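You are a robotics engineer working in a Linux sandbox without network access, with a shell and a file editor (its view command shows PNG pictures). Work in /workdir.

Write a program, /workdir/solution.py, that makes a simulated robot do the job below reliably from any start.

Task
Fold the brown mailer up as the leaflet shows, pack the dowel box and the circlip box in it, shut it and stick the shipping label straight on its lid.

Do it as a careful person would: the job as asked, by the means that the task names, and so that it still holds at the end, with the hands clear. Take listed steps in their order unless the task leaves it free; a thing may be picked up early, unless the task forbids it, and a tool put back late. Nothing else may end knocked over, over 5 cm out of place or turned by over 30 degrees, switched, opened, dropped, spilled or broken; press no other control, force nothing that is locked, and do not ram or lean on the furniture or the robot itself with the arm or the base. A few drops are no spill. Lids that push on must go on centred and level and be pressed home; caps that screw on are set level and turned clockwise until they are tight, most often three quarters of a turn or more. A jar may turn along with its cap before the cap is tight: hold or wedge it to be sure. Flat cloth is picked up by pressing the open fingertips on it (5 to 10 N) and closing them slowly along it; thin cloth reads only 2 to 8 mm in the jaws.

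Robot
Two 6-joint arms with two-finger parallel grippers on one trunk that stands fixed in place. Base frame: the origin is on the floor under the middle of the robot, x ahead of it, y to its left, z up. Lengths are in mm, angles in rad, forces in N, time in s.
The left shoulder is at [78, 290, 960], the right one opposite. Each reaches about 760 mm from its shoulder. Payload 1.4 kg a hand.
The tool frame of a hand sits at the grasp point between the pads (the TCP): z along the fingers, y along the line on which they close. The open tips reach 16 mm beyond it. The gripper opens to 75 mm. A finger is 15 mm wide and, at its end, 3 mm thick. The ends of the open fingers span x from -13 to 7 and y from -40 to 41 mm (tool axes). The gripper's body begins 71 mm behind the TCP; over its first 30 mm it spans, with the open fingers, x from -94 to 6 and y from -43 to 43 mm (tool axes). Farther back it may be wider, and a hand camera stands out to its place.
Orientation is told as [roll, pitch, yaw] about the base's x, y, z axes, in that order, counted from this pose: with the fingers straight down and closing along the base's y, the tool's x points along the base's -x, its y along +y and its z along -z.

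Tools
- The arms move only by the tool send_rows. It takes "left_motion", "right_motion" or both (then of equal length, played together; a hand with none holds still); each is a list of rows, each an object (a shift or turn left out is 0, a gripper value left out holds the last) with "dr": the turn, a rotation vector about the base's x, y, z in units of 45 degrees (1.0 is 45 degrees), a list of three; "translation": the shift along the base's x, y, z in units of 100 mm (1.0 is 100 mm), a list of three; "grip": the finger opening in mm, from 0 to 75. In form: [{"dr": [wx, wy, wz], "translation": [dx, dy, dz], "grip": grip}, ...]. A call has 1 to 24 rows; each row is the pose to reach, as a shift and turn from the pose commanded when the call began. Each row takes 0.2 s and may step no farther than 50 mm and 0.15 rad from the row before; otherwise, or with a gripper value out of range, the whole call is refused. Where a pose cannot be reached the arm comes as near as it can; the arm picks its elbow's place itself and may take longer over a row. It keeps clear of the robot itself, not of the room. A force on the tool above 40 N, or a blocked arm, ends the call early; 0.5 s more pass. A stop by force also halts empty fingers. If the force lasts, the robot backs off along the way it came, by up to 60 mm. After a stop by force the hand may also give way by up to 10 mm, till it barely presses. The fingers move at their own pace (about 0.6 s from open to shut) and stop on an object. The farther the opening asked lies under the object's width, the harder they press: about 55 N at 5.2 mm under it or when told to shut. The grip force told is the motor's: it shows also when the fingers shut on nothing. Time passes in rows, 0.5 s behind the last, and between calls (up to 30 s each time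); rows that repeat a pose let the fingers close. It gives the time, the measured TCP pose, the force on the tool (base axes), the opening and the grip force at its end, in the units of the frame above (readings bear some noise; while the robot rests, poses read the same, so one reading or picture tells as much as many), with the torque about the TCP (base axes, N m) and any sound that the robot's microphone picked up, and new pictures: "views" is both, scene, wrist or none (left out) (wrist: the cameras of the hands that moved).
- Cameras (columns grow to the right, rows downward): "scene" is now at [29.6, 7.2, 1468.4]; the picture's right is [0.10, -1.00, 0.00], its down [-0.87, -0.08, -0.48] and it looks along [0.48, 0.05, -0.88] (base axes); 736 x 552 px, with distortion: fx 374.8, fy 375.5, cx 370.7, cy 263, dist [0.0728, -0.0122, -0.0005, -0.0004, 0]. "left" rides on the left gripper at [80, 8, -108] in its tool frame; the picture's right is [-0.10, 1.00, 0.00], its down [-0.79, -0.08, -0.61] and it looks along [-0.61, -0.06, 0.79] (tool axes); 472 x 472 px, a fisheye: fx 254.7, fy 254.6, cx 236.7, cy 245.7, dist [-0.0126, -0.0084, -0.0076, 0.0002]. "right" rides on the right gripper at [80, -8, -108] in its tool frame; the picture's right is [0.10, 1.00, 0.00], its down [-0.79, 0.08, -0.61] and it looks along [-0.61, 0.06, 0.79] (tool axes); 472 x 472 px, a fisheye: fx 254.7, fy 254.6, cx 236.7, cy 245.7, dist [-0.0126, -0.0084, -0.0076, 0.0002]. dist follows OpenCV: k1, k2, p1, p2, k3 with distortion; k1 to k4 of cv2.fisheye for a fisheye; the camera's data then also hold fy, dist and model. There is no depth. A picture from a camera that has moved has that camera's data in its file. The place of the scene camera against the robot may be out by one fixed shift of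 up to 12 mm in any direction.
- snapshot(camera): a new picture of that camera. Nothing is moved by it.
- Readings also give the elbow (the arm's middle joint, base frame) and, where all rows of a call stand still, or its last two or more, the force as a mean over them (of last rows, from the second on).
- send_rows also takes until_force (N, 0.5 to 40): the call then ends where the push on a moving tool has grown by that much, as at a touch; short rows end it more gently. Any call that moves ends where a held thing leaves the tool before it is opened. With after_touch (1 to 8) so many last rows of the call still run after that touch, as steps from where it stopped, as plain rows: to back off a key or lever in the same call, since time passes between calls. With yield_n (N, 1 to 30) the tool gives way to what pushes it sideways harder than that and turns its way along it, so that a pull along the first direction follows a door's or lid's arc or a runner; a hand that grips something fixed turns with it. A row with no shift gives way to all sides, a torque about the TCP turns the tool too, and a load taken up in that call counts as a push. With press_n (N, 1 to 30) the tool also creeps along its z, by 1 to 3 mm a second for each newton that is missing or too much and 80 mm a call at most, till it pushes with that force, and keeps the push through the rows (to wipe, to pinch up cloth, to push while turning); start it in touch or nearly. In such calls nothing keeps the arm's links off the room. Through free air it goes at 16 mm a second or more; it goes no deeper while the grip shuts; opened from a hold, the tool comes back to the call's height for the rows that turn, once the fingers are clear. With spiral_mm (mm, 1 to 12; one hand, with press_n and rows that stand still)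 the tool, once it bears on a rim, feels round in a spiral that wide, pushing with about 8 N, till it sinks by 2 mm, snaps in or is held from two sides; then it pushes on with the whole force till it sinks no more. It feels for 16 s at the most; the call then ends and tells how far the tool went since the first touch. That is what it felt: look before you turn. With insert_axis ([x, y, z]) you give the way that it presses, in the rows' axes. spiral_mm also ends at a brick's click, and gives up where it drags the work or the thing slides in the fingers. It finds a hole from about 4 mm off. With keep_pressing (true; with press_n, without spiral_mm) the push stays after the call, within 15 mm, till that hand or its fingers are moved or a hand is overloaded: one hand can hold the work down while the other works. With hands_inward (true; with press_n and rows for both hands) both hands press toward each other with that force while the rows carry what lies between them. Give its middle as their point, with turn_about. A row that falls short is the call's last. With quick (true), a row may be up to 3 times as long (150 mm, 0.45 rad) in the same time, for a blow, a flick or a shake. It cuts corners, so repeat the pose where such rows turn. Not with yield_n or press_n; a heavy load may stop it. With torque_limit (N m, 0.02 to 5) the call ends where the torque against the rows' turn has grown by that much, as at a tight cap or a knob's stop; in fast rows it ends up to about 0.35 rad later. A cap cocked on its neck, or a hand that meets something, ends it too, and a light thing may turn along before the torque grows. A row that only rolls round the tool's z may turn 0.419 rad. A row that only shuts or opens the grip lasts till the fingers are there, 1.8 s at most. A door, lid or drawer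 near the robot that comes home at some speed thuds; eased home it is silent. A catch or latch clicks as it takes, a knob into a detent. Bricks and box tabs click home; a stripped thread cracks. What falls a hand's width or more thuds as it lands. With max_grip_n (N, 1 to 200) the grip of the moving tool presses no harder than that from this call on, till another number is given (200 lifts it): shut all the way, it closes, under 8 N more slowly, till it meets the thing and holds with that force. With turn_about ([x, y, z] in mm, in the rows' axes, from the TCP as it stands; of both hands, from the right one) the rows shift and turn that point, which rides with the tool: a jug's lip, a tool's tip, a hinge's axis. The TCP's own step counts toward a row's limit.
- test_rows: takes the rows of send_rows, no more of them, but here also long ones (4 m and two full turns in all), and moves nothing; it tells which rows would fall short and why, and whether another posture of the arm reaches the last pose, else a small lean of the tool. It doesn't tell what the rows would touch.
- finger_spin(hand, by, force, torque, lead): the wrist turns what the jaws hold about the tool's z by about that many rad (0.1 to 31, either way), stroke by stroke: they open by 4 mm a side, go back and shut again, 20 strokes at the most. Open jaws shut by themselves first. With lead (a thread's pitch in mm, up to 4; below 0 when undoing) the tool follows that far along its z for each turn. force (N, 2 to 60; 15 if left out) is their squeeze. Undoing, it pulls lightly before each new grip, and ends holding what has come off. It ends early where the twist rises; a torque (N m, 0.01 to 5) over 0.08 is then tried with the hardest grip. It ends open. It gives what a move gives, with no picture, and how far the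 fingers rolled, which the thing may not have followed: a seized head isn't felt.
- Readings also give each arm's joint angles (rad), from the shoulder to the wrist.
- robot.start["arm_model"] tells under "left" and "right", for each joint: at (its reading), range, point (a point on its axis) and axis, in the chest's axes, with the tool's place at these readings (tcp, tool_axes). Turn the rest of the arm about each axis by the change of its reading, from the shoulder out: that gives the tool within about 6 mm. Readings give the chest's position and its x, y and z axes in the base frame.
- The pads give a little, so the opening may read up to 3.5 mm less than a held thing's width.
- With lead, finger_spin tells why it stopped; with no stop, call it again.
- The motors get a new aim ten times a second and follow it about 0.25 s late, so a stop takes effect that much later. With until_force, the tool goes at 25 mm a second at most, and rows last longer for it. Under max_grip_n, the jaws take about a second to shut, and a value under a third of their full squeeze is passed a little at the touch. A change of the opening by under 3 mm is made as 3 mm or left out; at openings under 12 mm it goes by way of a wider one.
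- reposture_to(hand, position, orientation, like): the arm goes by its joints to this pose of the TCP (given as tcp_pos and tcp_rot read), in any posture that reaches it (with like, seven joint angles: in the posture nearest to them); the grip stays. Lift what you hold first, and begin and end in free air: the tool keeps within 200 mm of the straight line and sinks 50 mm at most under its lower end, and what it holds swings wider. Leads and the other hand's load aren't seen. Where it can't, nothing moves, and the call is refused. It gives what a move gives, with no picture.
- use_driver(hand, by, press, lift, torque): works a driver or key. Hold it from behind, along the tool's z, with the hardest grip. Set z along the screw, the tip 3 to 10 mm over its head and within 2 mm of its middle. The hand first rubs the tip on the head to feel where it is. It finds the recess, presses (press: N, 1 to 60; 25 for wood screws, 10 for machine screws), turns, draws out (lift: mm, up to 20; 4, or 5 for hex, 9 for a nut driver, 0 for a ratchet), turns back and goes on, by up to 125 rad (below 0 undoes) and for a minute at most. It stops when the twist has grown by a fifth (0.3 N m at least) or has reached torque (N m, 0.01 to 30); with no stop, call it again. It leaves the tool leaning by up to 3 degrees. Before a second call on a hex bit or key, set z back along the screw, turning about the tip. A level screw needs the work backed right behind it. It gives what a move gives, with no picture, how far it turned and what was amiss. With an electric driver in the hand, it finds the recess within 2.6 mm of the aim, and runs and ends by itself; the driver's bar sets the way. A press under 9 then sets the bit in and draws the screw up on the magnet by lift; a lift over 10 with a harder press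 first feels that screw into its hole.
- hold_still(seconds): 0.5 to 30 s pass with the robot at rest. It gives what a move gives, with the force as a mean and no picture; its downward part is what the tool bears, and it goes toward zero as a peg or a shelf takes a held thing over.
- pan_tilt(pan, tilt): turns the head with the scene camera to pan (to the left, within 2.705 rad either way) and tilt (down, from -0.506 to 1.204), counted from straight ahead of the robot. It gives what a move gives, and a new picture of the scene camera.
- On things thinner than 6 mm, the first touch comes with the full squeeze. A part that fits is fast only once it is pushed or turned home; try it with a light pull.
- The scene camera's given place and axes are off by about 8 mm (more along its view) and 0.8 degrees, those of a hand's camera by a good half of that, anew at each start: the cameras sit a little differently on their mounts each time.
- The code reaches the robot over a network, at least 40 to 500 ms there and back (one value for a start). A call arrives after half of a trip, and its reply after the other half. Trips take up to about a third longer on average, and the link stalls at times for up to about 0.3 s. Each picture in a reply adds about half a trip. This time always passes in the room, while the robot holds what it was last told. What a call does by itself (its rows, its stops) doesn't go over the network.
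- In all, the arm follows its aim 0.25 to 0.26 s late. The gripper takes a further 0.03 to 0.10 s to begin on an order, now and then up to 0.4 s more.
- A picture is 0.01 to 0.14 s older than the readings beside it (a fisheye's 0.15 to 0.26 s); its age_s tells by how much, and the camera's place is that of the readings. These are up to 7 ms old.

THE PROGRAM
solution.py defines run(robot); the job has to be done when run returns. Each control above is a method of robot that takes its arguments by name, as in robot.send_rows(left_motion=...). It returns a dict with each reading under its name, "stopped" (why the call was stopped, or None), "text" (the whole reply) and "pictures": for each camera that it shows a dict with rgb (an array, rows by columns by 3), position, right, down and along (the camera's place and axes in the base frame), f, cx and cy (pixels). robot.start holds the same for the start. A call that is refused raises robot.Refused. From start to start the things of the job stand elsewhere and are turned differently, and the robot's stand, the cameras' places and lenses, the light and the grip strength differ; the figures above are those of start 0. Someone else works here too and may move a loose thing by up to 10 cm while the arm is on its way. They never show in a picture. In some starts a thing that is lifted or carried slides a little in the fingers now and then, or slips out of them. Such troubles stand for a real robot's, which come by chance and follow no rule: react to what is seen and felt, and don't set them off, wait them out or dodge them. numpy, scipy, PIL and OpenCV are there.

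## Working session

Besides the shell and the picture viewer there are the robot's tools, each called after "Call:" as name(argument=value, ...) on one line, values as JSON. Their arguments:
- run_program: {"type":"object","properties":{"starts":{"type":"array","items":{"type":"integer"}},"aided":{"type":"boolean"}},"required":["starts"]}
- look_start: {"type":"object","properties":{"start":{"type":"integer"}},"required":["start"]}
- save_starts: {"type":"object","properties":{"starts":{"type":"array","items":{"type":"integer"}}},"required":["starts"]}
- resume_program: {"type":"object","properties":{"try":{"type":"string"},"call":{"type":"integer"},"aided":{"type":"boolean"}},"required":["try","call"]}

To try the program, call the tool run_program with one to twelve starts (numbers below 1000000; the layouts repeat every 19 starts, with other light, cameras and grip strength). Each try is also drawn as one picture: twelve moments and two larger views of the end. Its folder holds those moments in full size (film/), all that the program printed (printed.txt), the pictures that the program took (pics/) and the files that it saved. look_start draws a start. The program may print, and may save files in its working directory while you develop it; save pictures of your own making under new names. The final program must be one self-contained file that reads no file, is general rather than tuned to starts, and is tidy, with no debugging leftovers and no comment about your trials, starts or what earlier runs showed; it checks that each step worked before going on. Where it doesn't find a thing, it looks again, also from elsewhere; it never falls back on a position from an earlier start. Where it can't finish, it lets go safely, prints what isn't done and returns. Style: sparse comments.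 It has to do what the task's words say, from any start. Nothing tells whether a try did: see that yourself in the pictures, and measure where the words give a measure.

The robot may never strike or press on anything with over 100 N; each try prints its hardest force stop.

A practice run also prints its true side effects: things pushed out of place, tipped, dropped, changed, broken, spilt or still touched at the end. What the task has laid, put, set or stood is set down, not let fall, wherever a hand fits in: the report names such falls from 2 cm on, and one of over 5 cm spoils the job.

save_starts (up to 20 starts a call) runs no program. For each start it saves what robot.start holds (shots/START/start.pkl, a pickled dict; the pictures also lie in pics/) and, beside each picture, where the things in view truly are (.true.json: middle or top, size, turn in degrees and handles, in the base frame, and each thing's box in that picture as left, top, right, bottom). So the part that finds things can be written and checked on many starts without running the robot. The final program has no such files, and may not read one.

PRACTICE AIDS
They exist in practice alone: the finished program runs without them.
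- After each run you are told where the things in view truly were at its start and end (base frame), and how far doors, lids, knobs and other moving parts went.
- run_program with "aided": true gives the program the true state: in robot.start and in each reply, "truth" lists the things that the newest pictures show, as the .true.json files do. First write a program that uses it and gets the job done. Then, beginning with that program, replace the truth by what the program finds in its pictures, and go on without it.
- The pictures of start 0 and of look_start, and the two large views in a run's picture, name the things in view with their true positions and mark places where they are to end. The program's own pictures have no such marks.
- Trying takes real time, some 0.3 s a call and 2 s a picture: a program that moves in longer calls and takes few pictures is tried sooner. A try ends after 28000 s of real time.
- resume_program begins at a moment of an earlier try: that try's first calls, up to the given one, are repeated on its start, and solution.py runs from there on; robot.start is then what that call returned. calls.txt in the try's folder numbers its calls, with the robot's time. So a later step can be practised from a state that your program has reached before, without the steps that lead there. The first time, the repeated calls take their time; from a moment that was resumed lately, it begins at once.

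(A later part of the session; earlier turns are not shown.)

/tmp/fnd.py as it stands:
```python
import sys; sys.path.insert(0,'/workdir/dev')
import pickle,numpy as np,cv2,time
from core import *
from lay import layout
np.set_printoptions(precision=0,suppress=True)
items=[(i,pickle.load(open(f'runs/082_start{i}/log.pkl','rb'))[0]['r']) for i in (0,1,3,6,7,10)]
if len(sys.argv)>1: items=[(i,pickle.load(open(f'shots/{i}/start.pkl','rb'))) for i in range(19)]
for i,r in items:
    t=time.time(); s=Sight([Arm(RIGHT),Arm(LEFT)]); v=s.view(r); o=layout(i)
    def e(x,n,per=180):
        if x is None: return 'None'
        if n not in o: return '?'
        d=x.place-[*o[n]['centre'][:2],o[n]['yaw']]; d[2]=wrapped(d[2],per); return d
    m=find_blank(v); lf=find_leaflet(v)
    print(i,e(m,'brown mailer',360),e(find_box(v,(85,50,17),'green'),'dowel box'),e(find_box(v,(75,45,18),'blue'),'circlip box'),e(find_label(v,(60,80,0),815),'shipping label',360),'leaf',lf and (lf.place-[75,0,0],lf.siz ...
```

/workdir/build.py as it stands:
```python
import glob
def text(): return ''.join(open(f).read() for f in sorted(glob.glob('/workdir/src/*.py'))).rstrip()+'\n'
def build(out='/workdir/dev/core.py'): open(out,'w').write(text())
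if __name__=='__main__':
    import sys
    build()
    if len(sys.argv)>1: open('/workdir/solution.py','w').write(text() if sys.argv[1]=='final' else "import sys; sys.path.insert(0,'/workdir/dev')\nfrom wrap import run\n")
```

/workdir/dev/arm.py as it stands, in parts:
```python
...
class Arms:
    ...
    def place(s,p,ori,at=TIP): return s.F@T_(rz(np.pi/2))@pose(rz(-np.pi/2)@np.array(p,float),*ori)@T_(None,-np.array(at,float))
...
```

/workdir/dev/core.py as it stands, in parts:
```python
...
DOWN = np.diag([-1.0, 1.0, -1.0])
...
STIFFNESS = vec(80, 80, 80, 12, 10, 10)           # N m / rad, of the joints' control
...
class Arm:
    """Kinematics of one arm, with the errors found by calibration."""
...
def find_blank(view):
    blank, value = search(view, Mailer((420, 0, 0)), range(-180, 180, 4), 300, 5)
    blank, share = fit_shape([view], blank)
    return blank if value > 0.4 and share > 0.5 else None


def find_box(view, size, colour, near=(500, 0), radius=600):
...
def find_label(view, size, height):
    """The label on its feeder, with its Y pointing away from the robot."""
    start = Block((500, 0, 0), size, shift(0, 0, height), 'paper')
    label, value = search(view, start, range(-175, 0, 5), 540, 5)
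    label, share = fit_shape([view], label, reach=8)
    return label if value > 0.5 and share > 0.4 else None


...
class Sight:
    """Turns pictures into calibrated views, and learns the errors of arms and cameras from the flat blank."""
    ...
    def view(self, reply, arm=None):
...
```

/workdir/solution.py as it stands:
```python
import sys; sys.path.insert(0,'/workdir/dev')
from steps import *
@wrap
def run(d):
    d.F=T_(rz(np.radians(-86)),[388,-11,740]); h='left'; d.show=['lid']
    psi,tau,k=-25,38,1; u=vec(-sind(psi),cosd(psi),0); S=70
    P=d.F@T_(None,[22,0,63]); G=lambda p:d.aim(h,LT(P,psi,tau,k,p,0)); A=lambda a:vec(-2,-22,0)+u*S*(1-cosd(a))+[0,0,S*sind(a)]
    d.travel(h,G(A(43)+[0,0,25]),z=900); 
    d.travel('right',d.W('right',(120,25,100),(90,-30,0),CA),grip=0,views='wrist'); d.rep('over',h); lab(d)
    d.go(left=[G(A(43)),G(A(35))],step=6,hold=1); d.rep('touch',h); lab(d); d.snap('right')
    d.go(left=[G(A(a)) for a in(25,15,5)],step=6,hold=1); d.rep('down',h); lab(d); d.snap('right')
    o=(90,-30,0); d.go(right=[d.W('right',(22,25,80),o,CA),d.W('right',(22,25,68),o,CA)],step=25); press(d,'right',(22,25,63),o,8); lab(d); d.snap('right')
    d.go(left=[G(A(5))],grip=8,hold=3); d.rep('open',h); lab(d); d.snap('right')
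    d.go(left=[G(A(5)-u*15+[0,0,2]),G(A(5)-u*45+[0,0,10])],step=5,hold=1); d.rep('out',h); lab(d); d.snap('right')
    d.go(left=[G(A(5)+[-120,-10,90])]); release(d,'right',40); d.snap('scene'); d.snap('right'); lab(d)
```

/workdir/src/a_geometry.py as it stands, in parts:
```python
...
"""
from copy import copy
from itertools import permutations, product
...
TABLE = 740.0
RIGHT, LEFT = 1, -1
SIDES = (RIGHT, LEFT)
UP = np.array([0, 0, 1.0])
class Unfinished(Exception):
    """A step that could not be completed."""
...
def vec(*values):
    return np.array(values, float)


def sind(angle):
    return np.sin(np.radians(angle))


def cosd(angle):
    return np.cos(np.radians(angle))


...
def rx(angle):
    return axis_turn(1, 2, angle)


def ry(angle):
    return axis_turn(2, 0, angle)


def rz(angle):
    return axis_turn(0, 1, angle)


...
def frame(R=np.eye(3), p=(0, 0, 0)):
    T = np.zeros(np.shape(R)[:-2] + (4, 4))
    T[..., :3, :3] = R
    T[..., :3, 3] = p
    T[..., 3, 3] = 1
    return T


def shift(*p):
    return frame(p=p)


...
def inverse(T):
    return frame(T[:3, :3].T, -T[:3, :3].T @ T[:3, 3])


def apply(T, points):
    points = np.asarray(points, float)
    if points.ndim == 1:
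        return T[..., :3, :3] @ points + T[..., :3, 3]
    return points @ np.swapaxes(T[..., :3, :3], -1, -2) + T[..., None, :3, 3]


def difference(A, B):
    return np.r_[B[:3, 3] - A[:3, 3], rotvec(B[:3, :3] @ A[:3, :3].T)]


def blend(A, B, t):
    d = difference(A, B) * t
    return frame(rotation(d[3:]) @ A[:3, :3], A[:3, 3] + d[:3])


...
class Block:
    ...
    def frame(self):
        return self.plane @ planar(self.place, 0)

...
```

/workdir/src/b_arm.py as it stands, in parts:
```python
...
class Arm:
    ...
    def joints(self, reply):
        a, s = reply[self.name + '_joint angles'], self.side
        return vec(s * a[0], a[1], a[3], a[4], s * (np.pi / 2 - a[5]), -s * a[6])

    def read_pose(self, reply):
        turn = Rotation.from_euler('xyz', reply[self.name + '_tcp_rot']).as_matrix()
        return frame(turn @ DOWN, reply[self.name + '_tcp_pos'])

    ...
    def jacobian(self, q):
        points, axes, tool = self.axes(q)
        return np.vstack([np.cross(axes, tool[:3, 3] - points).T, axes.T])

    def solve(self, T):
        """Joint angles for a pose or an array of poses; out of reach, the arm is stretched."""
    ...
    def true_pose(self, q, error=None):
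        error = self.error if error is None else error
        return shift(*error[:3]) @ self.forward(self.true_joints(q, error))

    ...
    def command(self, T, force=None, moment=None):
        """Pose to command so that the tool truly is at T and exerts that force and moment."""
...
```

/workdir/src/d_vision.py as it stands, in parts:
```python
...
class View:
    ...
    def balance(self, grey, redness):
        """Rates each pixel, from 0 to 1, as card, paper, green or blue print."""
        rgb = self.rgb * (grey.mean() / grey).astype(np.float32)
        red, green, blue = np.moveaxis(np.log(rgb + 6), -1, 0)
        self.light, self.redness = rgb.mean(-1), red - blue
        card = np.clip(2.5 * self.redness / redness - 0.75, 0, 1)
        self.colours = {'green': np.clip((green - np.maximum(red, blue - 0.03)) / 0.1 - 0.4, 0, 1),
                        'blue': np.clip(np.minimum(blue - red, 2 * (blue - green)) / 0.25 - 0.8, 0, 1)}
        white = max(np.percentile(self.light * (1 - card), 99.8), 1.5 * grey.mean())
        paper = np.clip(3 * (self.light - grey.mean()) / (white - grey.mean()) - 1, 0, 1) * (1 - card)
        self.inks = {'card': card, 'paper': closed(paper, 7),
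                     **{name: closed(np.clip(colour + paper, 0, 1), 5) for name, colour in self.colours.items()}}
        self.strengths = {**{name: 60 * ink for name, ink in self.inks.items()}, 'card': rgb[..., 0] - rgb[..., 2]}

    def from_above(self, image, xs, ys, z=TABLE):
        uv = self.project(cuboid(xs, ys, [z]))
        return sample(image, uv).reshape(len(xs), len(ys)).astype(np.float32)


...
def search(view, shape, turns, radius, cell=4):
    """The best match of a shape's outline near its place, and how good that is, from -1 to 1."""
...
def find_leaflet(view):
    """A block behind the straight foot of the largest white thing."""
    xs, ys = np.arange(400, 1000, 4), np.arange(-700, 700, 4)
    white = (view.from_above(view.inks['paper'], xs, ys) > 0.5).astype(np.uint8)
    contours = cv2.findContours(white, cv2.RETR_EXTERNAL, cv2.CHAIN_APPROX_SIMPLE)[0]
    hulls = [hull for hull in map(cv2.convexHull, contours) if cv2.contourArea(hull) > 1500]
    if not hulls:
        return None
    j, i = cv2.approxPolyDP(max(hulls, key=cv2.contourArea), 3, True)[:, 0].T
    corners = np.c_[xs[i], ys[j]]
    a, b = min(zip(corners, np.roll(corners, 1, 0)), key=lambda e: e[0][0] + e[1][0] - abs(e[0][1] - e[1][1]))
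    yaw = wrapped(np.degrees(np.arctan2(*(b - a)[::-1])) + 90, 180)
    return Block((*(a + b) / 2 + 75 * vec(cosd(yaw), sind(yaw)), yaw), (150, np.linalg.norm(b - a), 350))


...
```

View /workdir/v/a.png

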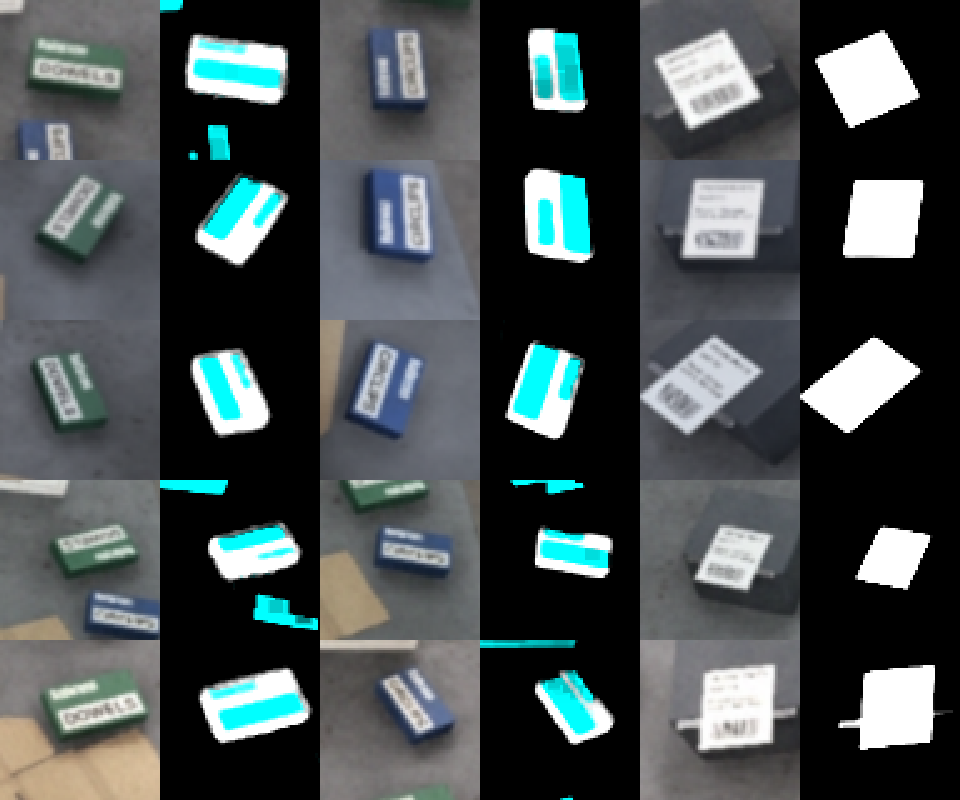

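```bash
cd /workdir; python - <<'E'
p='src/d_vision.py'; s=open(p).read()
s=s.replace("""'blue': np.clip(np.minimum(blue - red, 2 * (blue - green)) / 0.25 - 0.8, 0, 1)}""","""'blue': np.clip(np.minimum(blue - red, 2 * (blue - green))
                                        * np.clip(self.light / grey.mean(), 0.6, 1.6) / 0.13 - 1.0, 0, 1)}""")
s=s.replace("self.light * (1 - card), 99.8)","self.light * (1 - card) * self.free, 99.8)")
s=s.replace("view.from_above(view.inks['paper'], xs, ys)","view.from_above(view.inks['paper'] * view.free, xs, ys)")
open(p,'w').write(s)
E
cat > src/f_motion.py <<'E'
# ---------------------------------------------------------------- motion

TIP = vec(7, 0, 16)        # the corner of the shut fingertips on the camera's side
TCP = vec(0, 0, 0)


class Way:
    """Puts the tool's point `at` on `point`, with that opening, exerting that force there.

    The hand gets there in rows of at most `pace` mm.
    """

    def __init__(self, point, turn, at=TIP, grip=None, force=(0, 0, 0), pace=30):
        self.point, self.force, self.grip, self.pace = vec(*point), vec(*force), grip, pace
        self.pose = frame(turn, point) @ shift(*-vec(*at))
        self.moment = np.cross(self.point - self.pose[:3, 3], self.force)

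    def but(self, by=(0, 0, 0), **changes):
        at = apply(inverse(self.pose), self.point)
        values = {'grip': self.grip, 'force': self.force, 'pace': self.pace, **changes}
        return Way(self.point + by, self.pose[:3, :3], at, **values)

    def placed(self, T, side=RIGHT):
        """This way in the room, mirrored for the left hand."""
        way, mirror = copy(self), T @ np.diag([side, 1, 1, 1])
        way.pose = mirror @ self.pose @ np.diag([1, side, 1, 1])
        way.point = apply(mirror, self.point)
        way.force, way.moment = mirror[:3, :3] @ self.force, side * mirror[:3, :3] @ self.moment
        return way

    def against(self, other, share):
        """Also bears a share of the force that the other hand exerts."""
        way = copy(self)
        way.force = self.force - share * other.force
        way.moment = self.moment - share * np.cross(other.point - self.pose[:3, 3], other.force)
        return way


def passage(arm, start, end, height):
    """Ways from a pose to a way: up to a height, across with the wrist turning as its joints allow, down."""
    a, b = (shift(0, 0, max(height - apply(T, TIP)[2], 0)) @ T for T in (start, end.pose))
    qa, qb = arm.solve(a), arm.solve(b)
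    ways = [Way(apply(a, TIP) * (1 - t) + apply(b, TIP) * t, arm.forward(qa * (1 - t) + qb * t)[:3, :3], pace=45)
            for t in np.linspace(0, 1, int(abs(qb - qa).max() / 0.4) + 2)]
    for way in ways[1:]:
        way.grip = end.grip
    return ways + [end]


class Body:
    """Moves the hands along ways, while a hand that holds the work keeps pressing on it."""

    def __init__(self, robot):
        self.robot, self.reply = robot, robot.start
        self.arms = {side: Arm(side) for side in SIDES}
        self.aims = {side: arm.read_pose(self.reply) for side, arm in self.arms.items()}
        self.holds = {}
        self.adrift = set()
        self.clicks = 0

    def call(self, control, **arguments):
        self.reply = {**self.reply, 'pictures': {}, **getattr(self.robot, control)(**arguments)}
        self.clicks += self.reply['text'].count('click')
        return self.reply

    def reading(self, side, name):
        return np.array(self.reply[f'{self.arms[side].name}_{name}'], float)

    def gap(self, side):
        return float(self.reading(side, 'finger_gap'))

    def pose(self, side):
        return self.arms[side].true_pose(self.arms[side].joints(self.reply))

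    def lag(self, side, way):
        """How far the way's point on the tool is from its place."""
        return apply(self.pose(side) @ inverse(way.pose), way.point) - way.point

    def move(self, paths, wait=0, share=0.7):
        """Plays paths of equal length (side -> ways), then stands still for so many rows."""
        leader = next(iter(paths.values()))
        for side, hold in self.holds.items():
            paths = {side: [hold.against(way, share) for way in leader], **paths}
        goals = [{side: (self.arms[side].command(way.pose, way.force, way.moment), way.grip, way.pace)
                  for side, way in zip(paths, ways)} for ways in zip(*paths.values())]
        goals += goals[-1:] * wait
        slips = 0
        while goals:
            rows = self.rows_to(goals)[:24]
            reply = self.send([row for row, _ in rows])
            stop = reply['stopped']
            if stop and 'left the tool' in reply['text'] and slips < 4:
                slips += 1
                stopped_in = re.search(r'stopped in row (\d+)', reply['text'])
                rows = rows[:int(stopped_in.group(1)) - 1] if stopped_in else []
            elif stop:
                raise Unfinished(f'a hand was stopped: {stop}')
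            goals = goals[sum(last for _, last in rows):]

    def rows_to(self, goals):
        """Rows (side -> pose, grip) through the goals, each with whether it ends one."""
        rows, before = [], {side: (self.aims[side], None, 0) for side in goals[0]}
        for goal in goals:
            steps = [(difference(before[side][0], T), pace) for side, (T, _, pace) in goal.items()]
            count = int(max(max(np.linalg.norm(d[:3]) / pace, np.linalg.norm(d[3:]) / 0.14) for d, pace in steps)) + 1
            for t in np.arange(1, count + 1) / count:
                row = {}
                for side, (T, grip, _) in goal.items():
                    start, opening, _ = before[side]
                    gradual = grip is not None and opening is not None
                    row[side] = blend(start, T, t), opening + (grip - opening) * t if gradual else grip
                rows.append((row, t == 1))
            before = goal
        return rows

    def send(self, rows):
        motions = {}
        for side in rows[0]:
            motion = motions[self.arms[side].name + '_motion'] = []
            for T, grip in (row[side] for row in rows):
                d = difference(self.aims[side], T)
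                motion.append({'translation': (d[:3] / 100).tolist(), 'dr': (d[3:] / (np.pi / 4)).tolist(),
                               **({} if grip is None else {'grip': float(np.clip(grip, 0, 75))})})
        reply = self.call('send_rows', **motions)
        for side, arm in self.arms.items():
            short = re.search(arm.name + r' hand out of reach.*', reply['text'])
            if short:
                self.adrift.add(side)
            if reply['stopped'] or short and str(len(rows)) in re.findall(r'\d+', short.group().split('(')[0]):
                self.aims[side] = arm.read_pose(reply)
            elif side in rows[-1]:
                self.aims[side] = rows[-1][side][0]
        return reply

    def travel(self, ends, height=TABLE + 110):
        """Takes free hands to their ways (side -> way) through the air."""
        paths = {side: passage(self.arms[side], self.pose(side), end, height) for side, end in ends.items()}
        count = max(map(len, paths.values()))
        self.move({side: path[:-1] + path[-2:-1] * (count - len(path)) + path[-1:] for side, path in paths.items()})
        for side in self.adrift & set(ends):
            self.adrift.remove(side)
            T = self.aims[side] = self.arms[side].read_pose(self.reply)
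            self.call('reposture_to', hand=self.arms[side].name, position=T[:3, 3].tolist(),
                      orientation=Rotation.from_matrix(T[:3, :3] @ DOWN).as_euler('xyz').tolist())

    def press(self, side, way):
        """Lands on the way's point and presses down with its force; gives the way that does so."""
        part = way.but(force=0.55 * way.force, pace=12)
        self.move({side: [way.but(-2 * UP, force=TCP, pace=5), part]}, wait=1)
        arm = self.arms[side]
        softness = (arm.jacobian(arm.joints(self.reply))[2] ** 2 / STIFFNESS).sum() / 1000
        excess = self.reading(side, 'force')[2] + part.force[2]
        way = way.but(UP * np.clip(excess * softness, -8, 8), pace=15)
        self.move({side: [way]}, wait=1)
        return way

    def dwell(self, seconds):
        self.call('hold_still', seconds=seconds)


E
sed -i 's/^from copy import copy/import re\nfrom copy import copy/' src/a_geometry.py
cat > src/g_paths.py <<'E'
# ---------------------------------------------------------------- paths in the mailer's frame

FRONT_CREASE, BACK_CREASE, SIDE_CREASE = vec(0, -54, 1.5), vec(0, 54, 1.5), vec(88, 0, 1.5)
LID_CREASE = vec(0, 54, 62.5)
OUT = vec(1, 0, 0)
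HEIGHT = 63.0


def forth(angle):
    return vec(0, -cosd(angle), sind(angle))


def back(angle):
    return vec(0, cosd(angle), sind(angle))


def aside(angle):
    return vec(cosd(angle), 0, sind(angle))


def hand(yaw, pitch, roll=0):
    """At no turn the fingers point down and close along X, with the camera toward the front."""
    return rz(90 + yaw) @ ry(pitch) @ rx(roll) @ DOWN


def banked(bank, pitch=-20):
    return ry(bank) @ hand(0, pitch)


def pad(opening, finger=1):
    return TIP + (0, finger * opening / 2, 0)


def paced(pace, ways):
    return [way.but(pace=pace) for way in ways]


REST = Way((195, -10, 140), hand(65, -28), pace=45)


class Hook:
    """Lifts the edge of a flat flap by the friction of one pad, then works that pad under it."""

    def __init__(self, crease, direction, reach, yaw, finger, opening, lift, push):
        self.edge = lambda angle: crease + direction(angle) * reach
        corner, out = vec(-13, finger * opening / 2, 13), direction(0)

        def turn(t, twist=0):
            return hand(yaw - finger * (7 - 5 * t - twist), 16 - 34 * t, -finger * (12 + 4 * t))

        start = Way(self.edge(0), turn(0), corner, opening, pace=20)
        self.above = start.but(7 * out + 12 * UP)
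        self.land = [start.but(7 * out - UP, pace=5), start.but(7 * out, force=-6.8 * UP, pace=7)]
        self.pick = [start.but(force=-out * push * part - UP * down)
                     for part, down in ((0.5, 8), (1, 8), (1, 6.8), (1, 3.2))]
        self.pick += [start.but(self.edge(lift * t) - self.edge(0),
                                force=direction(lift * t + 90) * t - direction(lift * t) * push)
                      for t in (0.1, 0.35, 0.65, 1)]
        turns = [turn(t) for t in (0.2, 0.4, 0.6, 0.8, 1)] + [turn(1, 6), turn(1, 11)]
        self.walk = [Way(self.edge(lift), R, corner, opening, self.pick[-1].force, 20) for R in turns]
        self.out = out
        self.ways = [self.above, self.land[-1], self.pick[-1], self.walk[-1]]


# Front and back wall. The floor is tipped up by its front edge, the front wall is
# pinched and the floor let down again, which breaks the front crease.

FRONT_HOOK = Hook(vec(52, 54, 0), forth, 168.5, 90, 1, 30, 6.5, 7)
PRESS_BACK = Way((15, 92, 3), hand(88, -33, 18), grip=0, force=-18 * UP)
CLEAR_OF_BACK = [Way((170, 110, 130), hand(80, -25)), Way((230, 40, 150), hand(70, -25))]
PRESS_FLOOR = Way((62, 32, 3), hand(85, -33, 12), grip=0, force=-20 * UP)
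HOLD_FRONT = Way((52, -56, 42), hand(90, -38, -2), force=-13 * UP, pace=8)


def tipping(angle):
    t = np.clip((angle - 28) / 42, 0, 1)
    force = 2 * forth(angle + 90) - forth(angle) * np.interp(angle, (10, 25, 50, 80), (6, 4, 3, 0))
    return Way(FRONT_HOOK.edge(angle) - UP * np.clip((angle - 30) * 0.3, 0, 13),
               hand(99 - 9 * t, -18 - 14 * t, 12 * t - 16), (7, 15, 7), force=force, pace=20)


def pinching(point, turn, openings=(30, 15, 3)):
    """Shuts or opens the jaws with the outer pad standing still."""
    return [Way(point, turn, pad(gap), 0 if gap == 3 else gap) for gap in openings]


TIP_FLOOR = [tipping(angle) for angle in (10, 14, 18, 22, 28, 36, 44, 52, 60, 70, 80, 92)]
PINCH_FRONT = pinching(FRONT_HOOK.edge(92) - 22 * UP, hand(90, -32))
LOWER_FLOOR = [Way(BACK_CREASE + 52 * OUT + 108 * forth(angle) + 41 * UP, hand(90, -32), pace=12,
                   force=-UP * np.interp(angle, (0, 30, 70, 90), (3, 3, 5, 2)))
               for angle in (80, 70, 60, 50, 40, 30, 20, 10, 3, 0)]


def front_push(angle, force, pace):
    return Way(FRONT_CREASE + 52 * OUT + 42 * forth(angle) - 2 * forth(angle + 90),
               hand(90, -30, -np.clip((angle - 90) / 2, 0, 15)), pad(30), force=force, pace=pace)


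FRONT_OVER = (pinching((52, -55.5, 44), hand(90, -30), (3, 16, 30))
              + [front_push(a, forth(a + 90) * f, 15) for a, f in ((90, 3), (105, 4.5), (120, 5.5), (135, 6.5))]
              + [front_push(145, (0, 4.5, -9), 8), front_push(152, (0, 4.5, -15), 8)])
FRONT_BACK = [front_push(a, forth(a + 90) * f, 25) for a, f in ((135, 4), (115, 2), (95, 0))]
REGRIP_FRONT = pinching((52, -57, 42), hand(90, -38, -2))


def by_wing(wall, lid, away=0, grip=None, force=(0, 0, 0), pace=12):
    """Pinches the lid beside its wing; both angles count from the table."""
    point = BACK_CREASE + 76 * OUT + 61 * back(wall) + 86 * back(lid)
    point = point + away * (95 * OUT - 17 * OUT + 45 * back(lid))
    return Way(point, rx(max(lid, 42) - 90) @ hand(90, -50), TCP, grip, force, pace)


REACH_LID = [by_wing(37, 37, 1, 70, pace=40), by_wing(37, 37, 0, 70, pace=40)]
PINCH_LID = [by_wing(42, 42, grip=30), by_wing(42, 42, grip=0)]
BACK_OVER = [by_wing(wall, lid, force=(0, y, z)) for wall, lid, y, z in (
    (55, 55, -3, -1.5), (70, 70, -3, -3), (85, 85, -2.5, -5), (97, 97, -1.5, -7),
    (110, 98, -3.5, -13), (125, 96, -1, -16), (138, 94, 1, -16), (149, 92, 2, -20))]
BACK_BACK = ([by_wing(wall, lid, force=-f * UP) for wall, lid, f in ((140, 90, 10), (120, 80, 6), (100, 68, 3))]
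             + [by_wing(88, 60, force=-2 * UP)] * 2 + [by_wing(88, 60, grip=20), by_wing(88, 60, grip=60),
                                                       by_wing(88, 60, 1, 60, pace=25)])


def ear_paths(end):
    """Shut fingertips push the front (-1) or back (1) ear in: approach, push, return."""
    def way(x, y, z, twist, pitch, lean, angle=0, force=0, pace=14):
        return Way((x, -end * y, z), hand(90 - end * twist, pitch, -end * lean), (-3, 0, 15), 0,
                   force * vec(-sind(angle), -end * cosd(angle), 0), pace)

    if end < 0:
        near = [(175, -25, 70, 0, -30, 10), (165, -70, 24, 0, -30, 8), (145, -86, 20, 0, -30, 5),
                (124, -84, 18, 0, -30, 3)]
        push = [(124, -55, 16, 0, -30, 0, 20, 1), (122, -35, 14, 0, -30, 0, 50, 1)]
    else:
        near = [(155, -60, 95, 0, -33, 25), (140, -78, 58, 0, -33, 25), (128, -86, 32, 0, -33, 25)]
        push = [(126, -68, 32, 0, -33, 20, 5, 1), (123, -53, 25, 0, -35, 5, 25, 1), (120, -36, 15, 0, -33, -3, 50, 1)]
    push += [(112, -22, 13, -10, -30, 0, 75, 1), (92, -19, 12, -20, -33, 12, 100, 1),
             (76, -19, 12, -25, -33, 22, 120, 1), (64, -25, 12, -25, -33, 22, 135, 1.5),
             (57, -30, 12, -25, -33, 22, 145, 1.5)]
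    leave = [(72, -19, 13, -22, -33, 20), (95, -16, 13, -20, -33, 15), (125, -10, 16, -10, -33, 10),
             (150, -10, 75, 0, -30, 10)]
    return [way(*w, pace=30) for w in near], [way(*w) for w in push], [way(*w, pace=25) for w in leave]


EARS = {'front ear': ear_paths(-1), 'back ear': ear_paths(1)}

# Side walls. The inner wall is hooked, pinched and pulled up, then rolled over the ears by one
# finger, squeezed against the outer wall and slid down till its tabs click.

SIDE_HOOK = Hook(vec(88, 8, 0), aside, 127.5, 0, -1, 36, 8.5, 6)
CURL = [Way((x, -10, z), banked(bank), pad(36, -1), force=(-f, 0, f / 5), pace=10)
        for x, z, bank, f in ((209, 13, 22, 5), (205, 17, 30, 4), (198, 22, 35, 3), (188, 27, 35, 3), (178, 30, 35, 3))]


def by_inner_wall(outer, inner, grip=None, force=0, depth=30, pace=12):
    point = SIDE_CREASE + (0, -10, 0) + 61.5 * aside(outer) + 6.5 * aside((outer + inner) / 2) + depth * aside(inner)
    return Way(point, banked(90 - inner), TIP, grip, force * aside(outer + 90), pace)


def rolling(x, z, bank, opening, force=(0, 0, 0), y=-10, pitch=-20, pace=14):
    return Way((x, y, z), banked(bank, pitch), pad(opening), opening, force, pace)


def latching(z, grip=None, force=0, pace=6):
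    return Way((84.75, 20, z), banked(-1, -46), TIP, grip, -force * UP, pace)


PINCH_SIDE = by_inner_wall(8, 55, 0, pace=6)
RAISE_SIDE = [by_inner_wall(a, b, force=3.5) for a, b in ((20, 58), (35, 64), (50, 72), (65, 80), (80, 88), (92, 96))]
LEAVE_SIDE = [by_inner_wall(75, 85), by_inner_wall(58, 72), by_inner_wall(58, 72, 10), by_inner_wall(58, 72, 30),
              by_inner_wall(58, 72, 30, depth=80, pace=20)]
BEHIND_SIDE = [rolling(185, 128, 25, 62, pace=25), rolling(182, 80, 25, 62, pace=25)]
ROLL_OVER = [rolling(x, z, 25, 62, f * aside(angle + 90))
             for x, z, angle, f in ((155, 88, 70, 0.5), (125, 99, 85, 1), (95, 104, 105, 1.5), (66, 98, 130, 2.5))]
ROLL_FLAT = [rolling(50, 84, 20, 60, 3 * aside(245), pace=8), rolling(42, 66, 12, 54, 3 * aside(265), pace=8)]
ROLL_DOWN = [rolling(x, z, bank, opening, y=y, pitch=pitch, pace=7) for x, z, bank, opening, y, pitch in (
    (40, 52, 6, 51, -5, -24), (46, 40, 0, 47, 2, -30), (56, 33, -5, 39, 10, -38), (66, 26, -5, 29, 20, -46))]
OFF_SIDE = Way((85, 0, 95), banked(0, -35), grip=26, pace=20)


# The lid. Its lean counts from upright, toward the front. A flipped hand has its camera on top.

def on_lid(lean, x, along, inside=0):
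    return LID_CREASE + rx(lean) @ (x, -inside, along)


def lid_hand(lean, slant, flip=1):
    return rx(lean) @ hand(90 * flip, -slant * flip)


class LidGrip:
    """A pinch on the lid that presses the mailer down through the back wall."""

    def __init__(self, x, along, slant, flip=1, inside=0):
        self.x, self.along, self.slant, self.flip, self.inside = x, along, slant, flip, inside

    def way(self, lean, out=0, along=0, inside=0, grip=None, turned=None, pace=25):
        point = on_lid(lean, self.x + out, self.along + along, self.inside + inside)
        return Way(point, lid_hand(lean if turned is None else turned, self.slant, self.flip), grip=grip, pace=pace)

    def hold(self, lean, force):
        pose, foot = self.way(lean).pose, on_lid(lean, 0.6 * self.x, 0)
        return Way(foot, pose[:3, :3], apply(inverse(pose), foot), force=(0, -2, -force), pace=8)

    def leave(self, lean):
        return [self.way(lean, pace=10), self.way(lean, inside=6, grip=20), self.way(lean, inside=14, grip=60),
                self.way(lean, 165 - self.x, 40, 10, 60)]


LID_GRIP = LidGrip(62, 58, 55)
WING_GRIPS = {RIGHT: LidGrip(51, 56, 55, 1, 1.5), LEFT: LidGrip(51, 66, 50, -1, 1.5)}


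def reach_for_lid(lean):
    return [LID_GRIP.way(lean + 8, 103, 47, grip=66, turned=lean + 20),
            LID_GRIP.way(lean + 8, grip=66, turned=lean + 20)]


def wing_paths(grip):
    """The front finger gets behind a wing and sweeps it round onto the lid."""
    def way(x, inside, opening, angle=0, force=0, pace=10):
        return Way(on_lid(0, x, grip.along, inside), lid_hand(0, grip.slant, grip.flip), pad(opening, grip.flip),
                   opening, force * vec(-sind(angle), -cosd(angle), 0), pace)

    near = [way(173, 10, 60, pace=30), way(158, -25, 60, pace=30), way(116, -22, 60, pace=30)]
    sweep = [(116, -2, 60, 0, 1), (114, 12, 60, 20, 3), (106, 26, 60, 45, 3.5), (92, 35, 60, 70, 3.5),
             (76, 37, 54, 95, 3), (62, 33, 40, 100, 2.5), (54, 26, 28, 90, 1.5), (51, 16, 18)]
    return near, [way(*w) for w in sweep]


def tucking(along, inside, opening, angle=0, force=0, x=15, pace=10):
    return Way(on_lid(0, x, 104.5 + along, inside), lid_hand(0, 42), pad(opening), opening,
               force * vec(0, -cosd(angle), -sind(angle)), pace)


def steering(lean, turned, reach, slant, force):
    """The open jaws span the crease between lid and tuck flap and keep it folded."""
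    flap = lean - 58
    span = reach * cosd(turned - flap) / cosd(lean - turned)
    opening = reach * sind(turned - flap) + span * sind(lean - turned) + 4
    push = rx(lean) @ (0, -1, 0) * np.interp(lean, (0, 60), (2, 3.5)) * force / 5 + back(flap) * force
    return Way(on_lid(lean, 15, 104.5 - span, -1.5), lid_hand(turned, slant), pad(opening, -1), opening, push, 7)


def on_top(lean, turned, opening, force=0, along=80, pace=6):
    return Way(on_lid(lean, 7.5, along, -1.5), lid_hand(turned, 30), pad(opening, -1), opening, -force * UP, pace)


WINGS = {side: wing_paths(grip) for side, grip in WING_GRIPS.items()}
REACH_TUCK = [tucking(25, -15, 68, x=130, pace=30), tucking(30, -20, 68, x=70, pace=30), tucking(36, -18, 68, pace=30)]
SWEEP_TUCK = [tucking(*w) for w in (
    (40, -4, 68, 0, 1), (41, 6, 68, 5, 7), (39, 15, 68, 20, 8.5), (30, 25, 68, 45, 7.5), (14, 33, 68, 75, 7.5),
    (-2, 36, 68, 92, 7.5), (-17, 35, 68, 95, 7.5), (-20, 33, 50, 95, 7), (-22, 31, 35, 95, 6))]
HALF_SHUT = (10.5, 21, 31.5, 42)
STEER_HALF = [steering(a, 0.3 * a, 36 - 0.06 * a, 42 - 0.15 * a, 5 - 0.05 * a) for a in HALF_SHUT]
LEAVE_HALF = [WING_GRIPS[LEFT].way(42, *w, pace=20) for w in (
    (0, 0, 0), (0, 0, 1.5, 12), (19, 4, 4.5, 20), (74, 19, -1.5, 24), (114, 19, -31.5, 24))]
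BACKSTOP = Way((0, 59, 42), lid_hand(-12, 42), grip=0, pace=7)
REACH_BACK = [BACKSTOP.but((120, 26, 48)), BACKSTOP.but((30, 26, 15), pace=30), BACKSTOP.but((0, 20, 0), pace=30)]
STEER_DOWN = [steering(*w, 5) for w in ((44, 14, 33, 35), (52, 21, 32, 33), (58, 26, 30, 32), (65, 32, 29, 30),
                                        (73, 38, 27, 30))]
TUCK_IN = [on_top(76, 30, 44, 3), on_top(82, 18, 50, 4)]
OFF_LID = [on_top(75, 18, 50, pace=25), on_top(55, 10, 50, pace=25)]
PRESS_LID = Way(on_lid(90, 7.5, 85, -1.5), lid_hand(0, 30), grip=0, force=-12 * UP)

# The boxes and the label.

BOXES = {'dowel box': ((85, 50, 17), 'green', (27, 6, -90)), 'circlip box': ((75, 45, 18), 'blue', (-33, 6, -90))}
LABEL_SIZE, FEEDER_TOP, LABEL_SPOT = (60, 80, 0), 815.0, vec(20, 0, HEIGHT)


def box_grasp(size, pitch=-15):
    """Across a box, in its frame; the camera is toward its X."""
    return Way((7, 0, size[2] - 11), rz(180) @ ry(pitch) @ DOWN, pace=8)


def label_hand(point, heading, slope, grip=None, pace=6):
    """One finger above and one below the label, pointing along it and down by the slope."""
    turn = rz(heading) @ rx(-slope) @ np.array([(-1, 0, 0), (0, 0, 1), (0, 1, 0)], float)
    return Way(point, turn, (-3, 0, 14.5), grip, pace=pace)


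def taking_label(heading, slope):
    return [label_hand((0, y, z), heading, slope, grip, pace) for y, z, grip, pace in (
        (-62, 25, 30, 30), (-55, 8, 30, 10), (-27, 0, 30, 10), (-27, 0, 0, 6),
        (-33, 12, 0, 6), (-55, 25, 0, 6), (-80, 60, 0, 10))]


def laying(angle, heading, slope, grasp=(0, -25, 0)):
    """The label's far end stays on the lid while the held end comes down from that angle."""
    forward = rz(heading) @ (0, 1, 0)
    return label_hand(LABEL_SPOT + grasp + 70 * (forward * (1 - cosd(angle)) + UP * sind(angle)), heading, slope)


def dab(x, y, force=8):
    return Way(LABEL_SPOT + (x, y, 0), hand(90, -30), grip=0, force=-force * UP)


E
python build.py; python /tmp/fnd.py | cut -c1-70
```

```text
0 [5. 4. 1.] [16.  6.  3.] None [ 4. 13.  1.] leaf (array([652.,  11.,
1 [25.  0.  1.] [28. -3. -0.] [26. -2. -1.] [24.  3. -0.] leaf (array(
3 [13. 15. -0.] [16. 12.  1.] [13. 12.  1.] [19. 22. -2.] leaf (array(
6 [ -5. -11.  -1.] [ -5. -20.  -1.] [ -7. -20.   2.] [  2. -10.  -1.] 
7 [ 12. -12.   0.] [ 13. -14.  -1.] [ 15. -15.   0.] [  9. -12.   1.] 
10 [ 17. -12.  -1.] [ 19. -14.   0.] [ 18. -14.   3.] [17. -9.  0.] le
```

```bash
cd /workdir; sed -i 's/(95 \* OUT - 17 \* OUT + 45/(78 * OUT + 45/' src/g_paths.py; python build.py; cat > /tmp/dbg.py <<'E'
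import sys; sys.path.insert(0,'/workdir/dev')
import pickle,numpy as np,cv2,time
import core
from core import *
s0,f0=core.search,core.fit_shape
def s1(*a,**k): r=s0(*a,**k); print('  search',r[0].place.round(),round(r[1],2)); return r
def f1(*a,**k): r=f0(*a,**k); print('  fit',r[0].place.round(),round(r[1],2)); return r
core.search,core.fit_shape=s1,f1
for i in (0,1,10):
    r=pickle.load(open(f'runs/082_start{i}/log.pkl','rb'))[0]['r']; s=Sight([Arm(RIGHT),Arm(LEFT)]); v=s.view(r)
    find_box(v,(75,45,18),'blue'); find_box(v,(85,50,17),'green'); find_label(v,(60,80,0),815); find_blank(v)
E
python /tmp/dbg.py
```

```text
  search [380. 620.  -5.] 0.12
  fit [380. 623.  -5.] 0.33
  search [ 580. -250.   80.] 0.86
  fit [ 580. -250.   81.] 0.84
  search [515. 340. -60.] 0.93
  fit [515. 339. -59.] 0.99
  search [330.  45. -88.] 0.91
  fit [328.  47. -90.] 0.71
  search [ 380. -440.  -15.] 0.87
  fit [ 379. -439.  -12.] 0.89
  search [ 578. -298.  -35.] 0.85
  fit [ 577. -297.  -36.] 0.86
  search [545. 245. -90.] 0.95
  fit [542. 243. -90.] 0.74
  search [490.  15. 152.] 0.93
  fit [484.  17. 154.] 0.62
  search [ 558. -254.   25.] 0.84
  fit [ 557. -254.   28.] 0.65
  search [ 426. -234.  -75.] 0.89
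  fit [ 427. -235.  -75.] 0.85
  search [445. 325. -85.] 0.89
  fit [446. 323. -82.] 0.97
  search [ 270. -100.  -64.] 0.76
  fit [268. -98. -65.] 0.77
```

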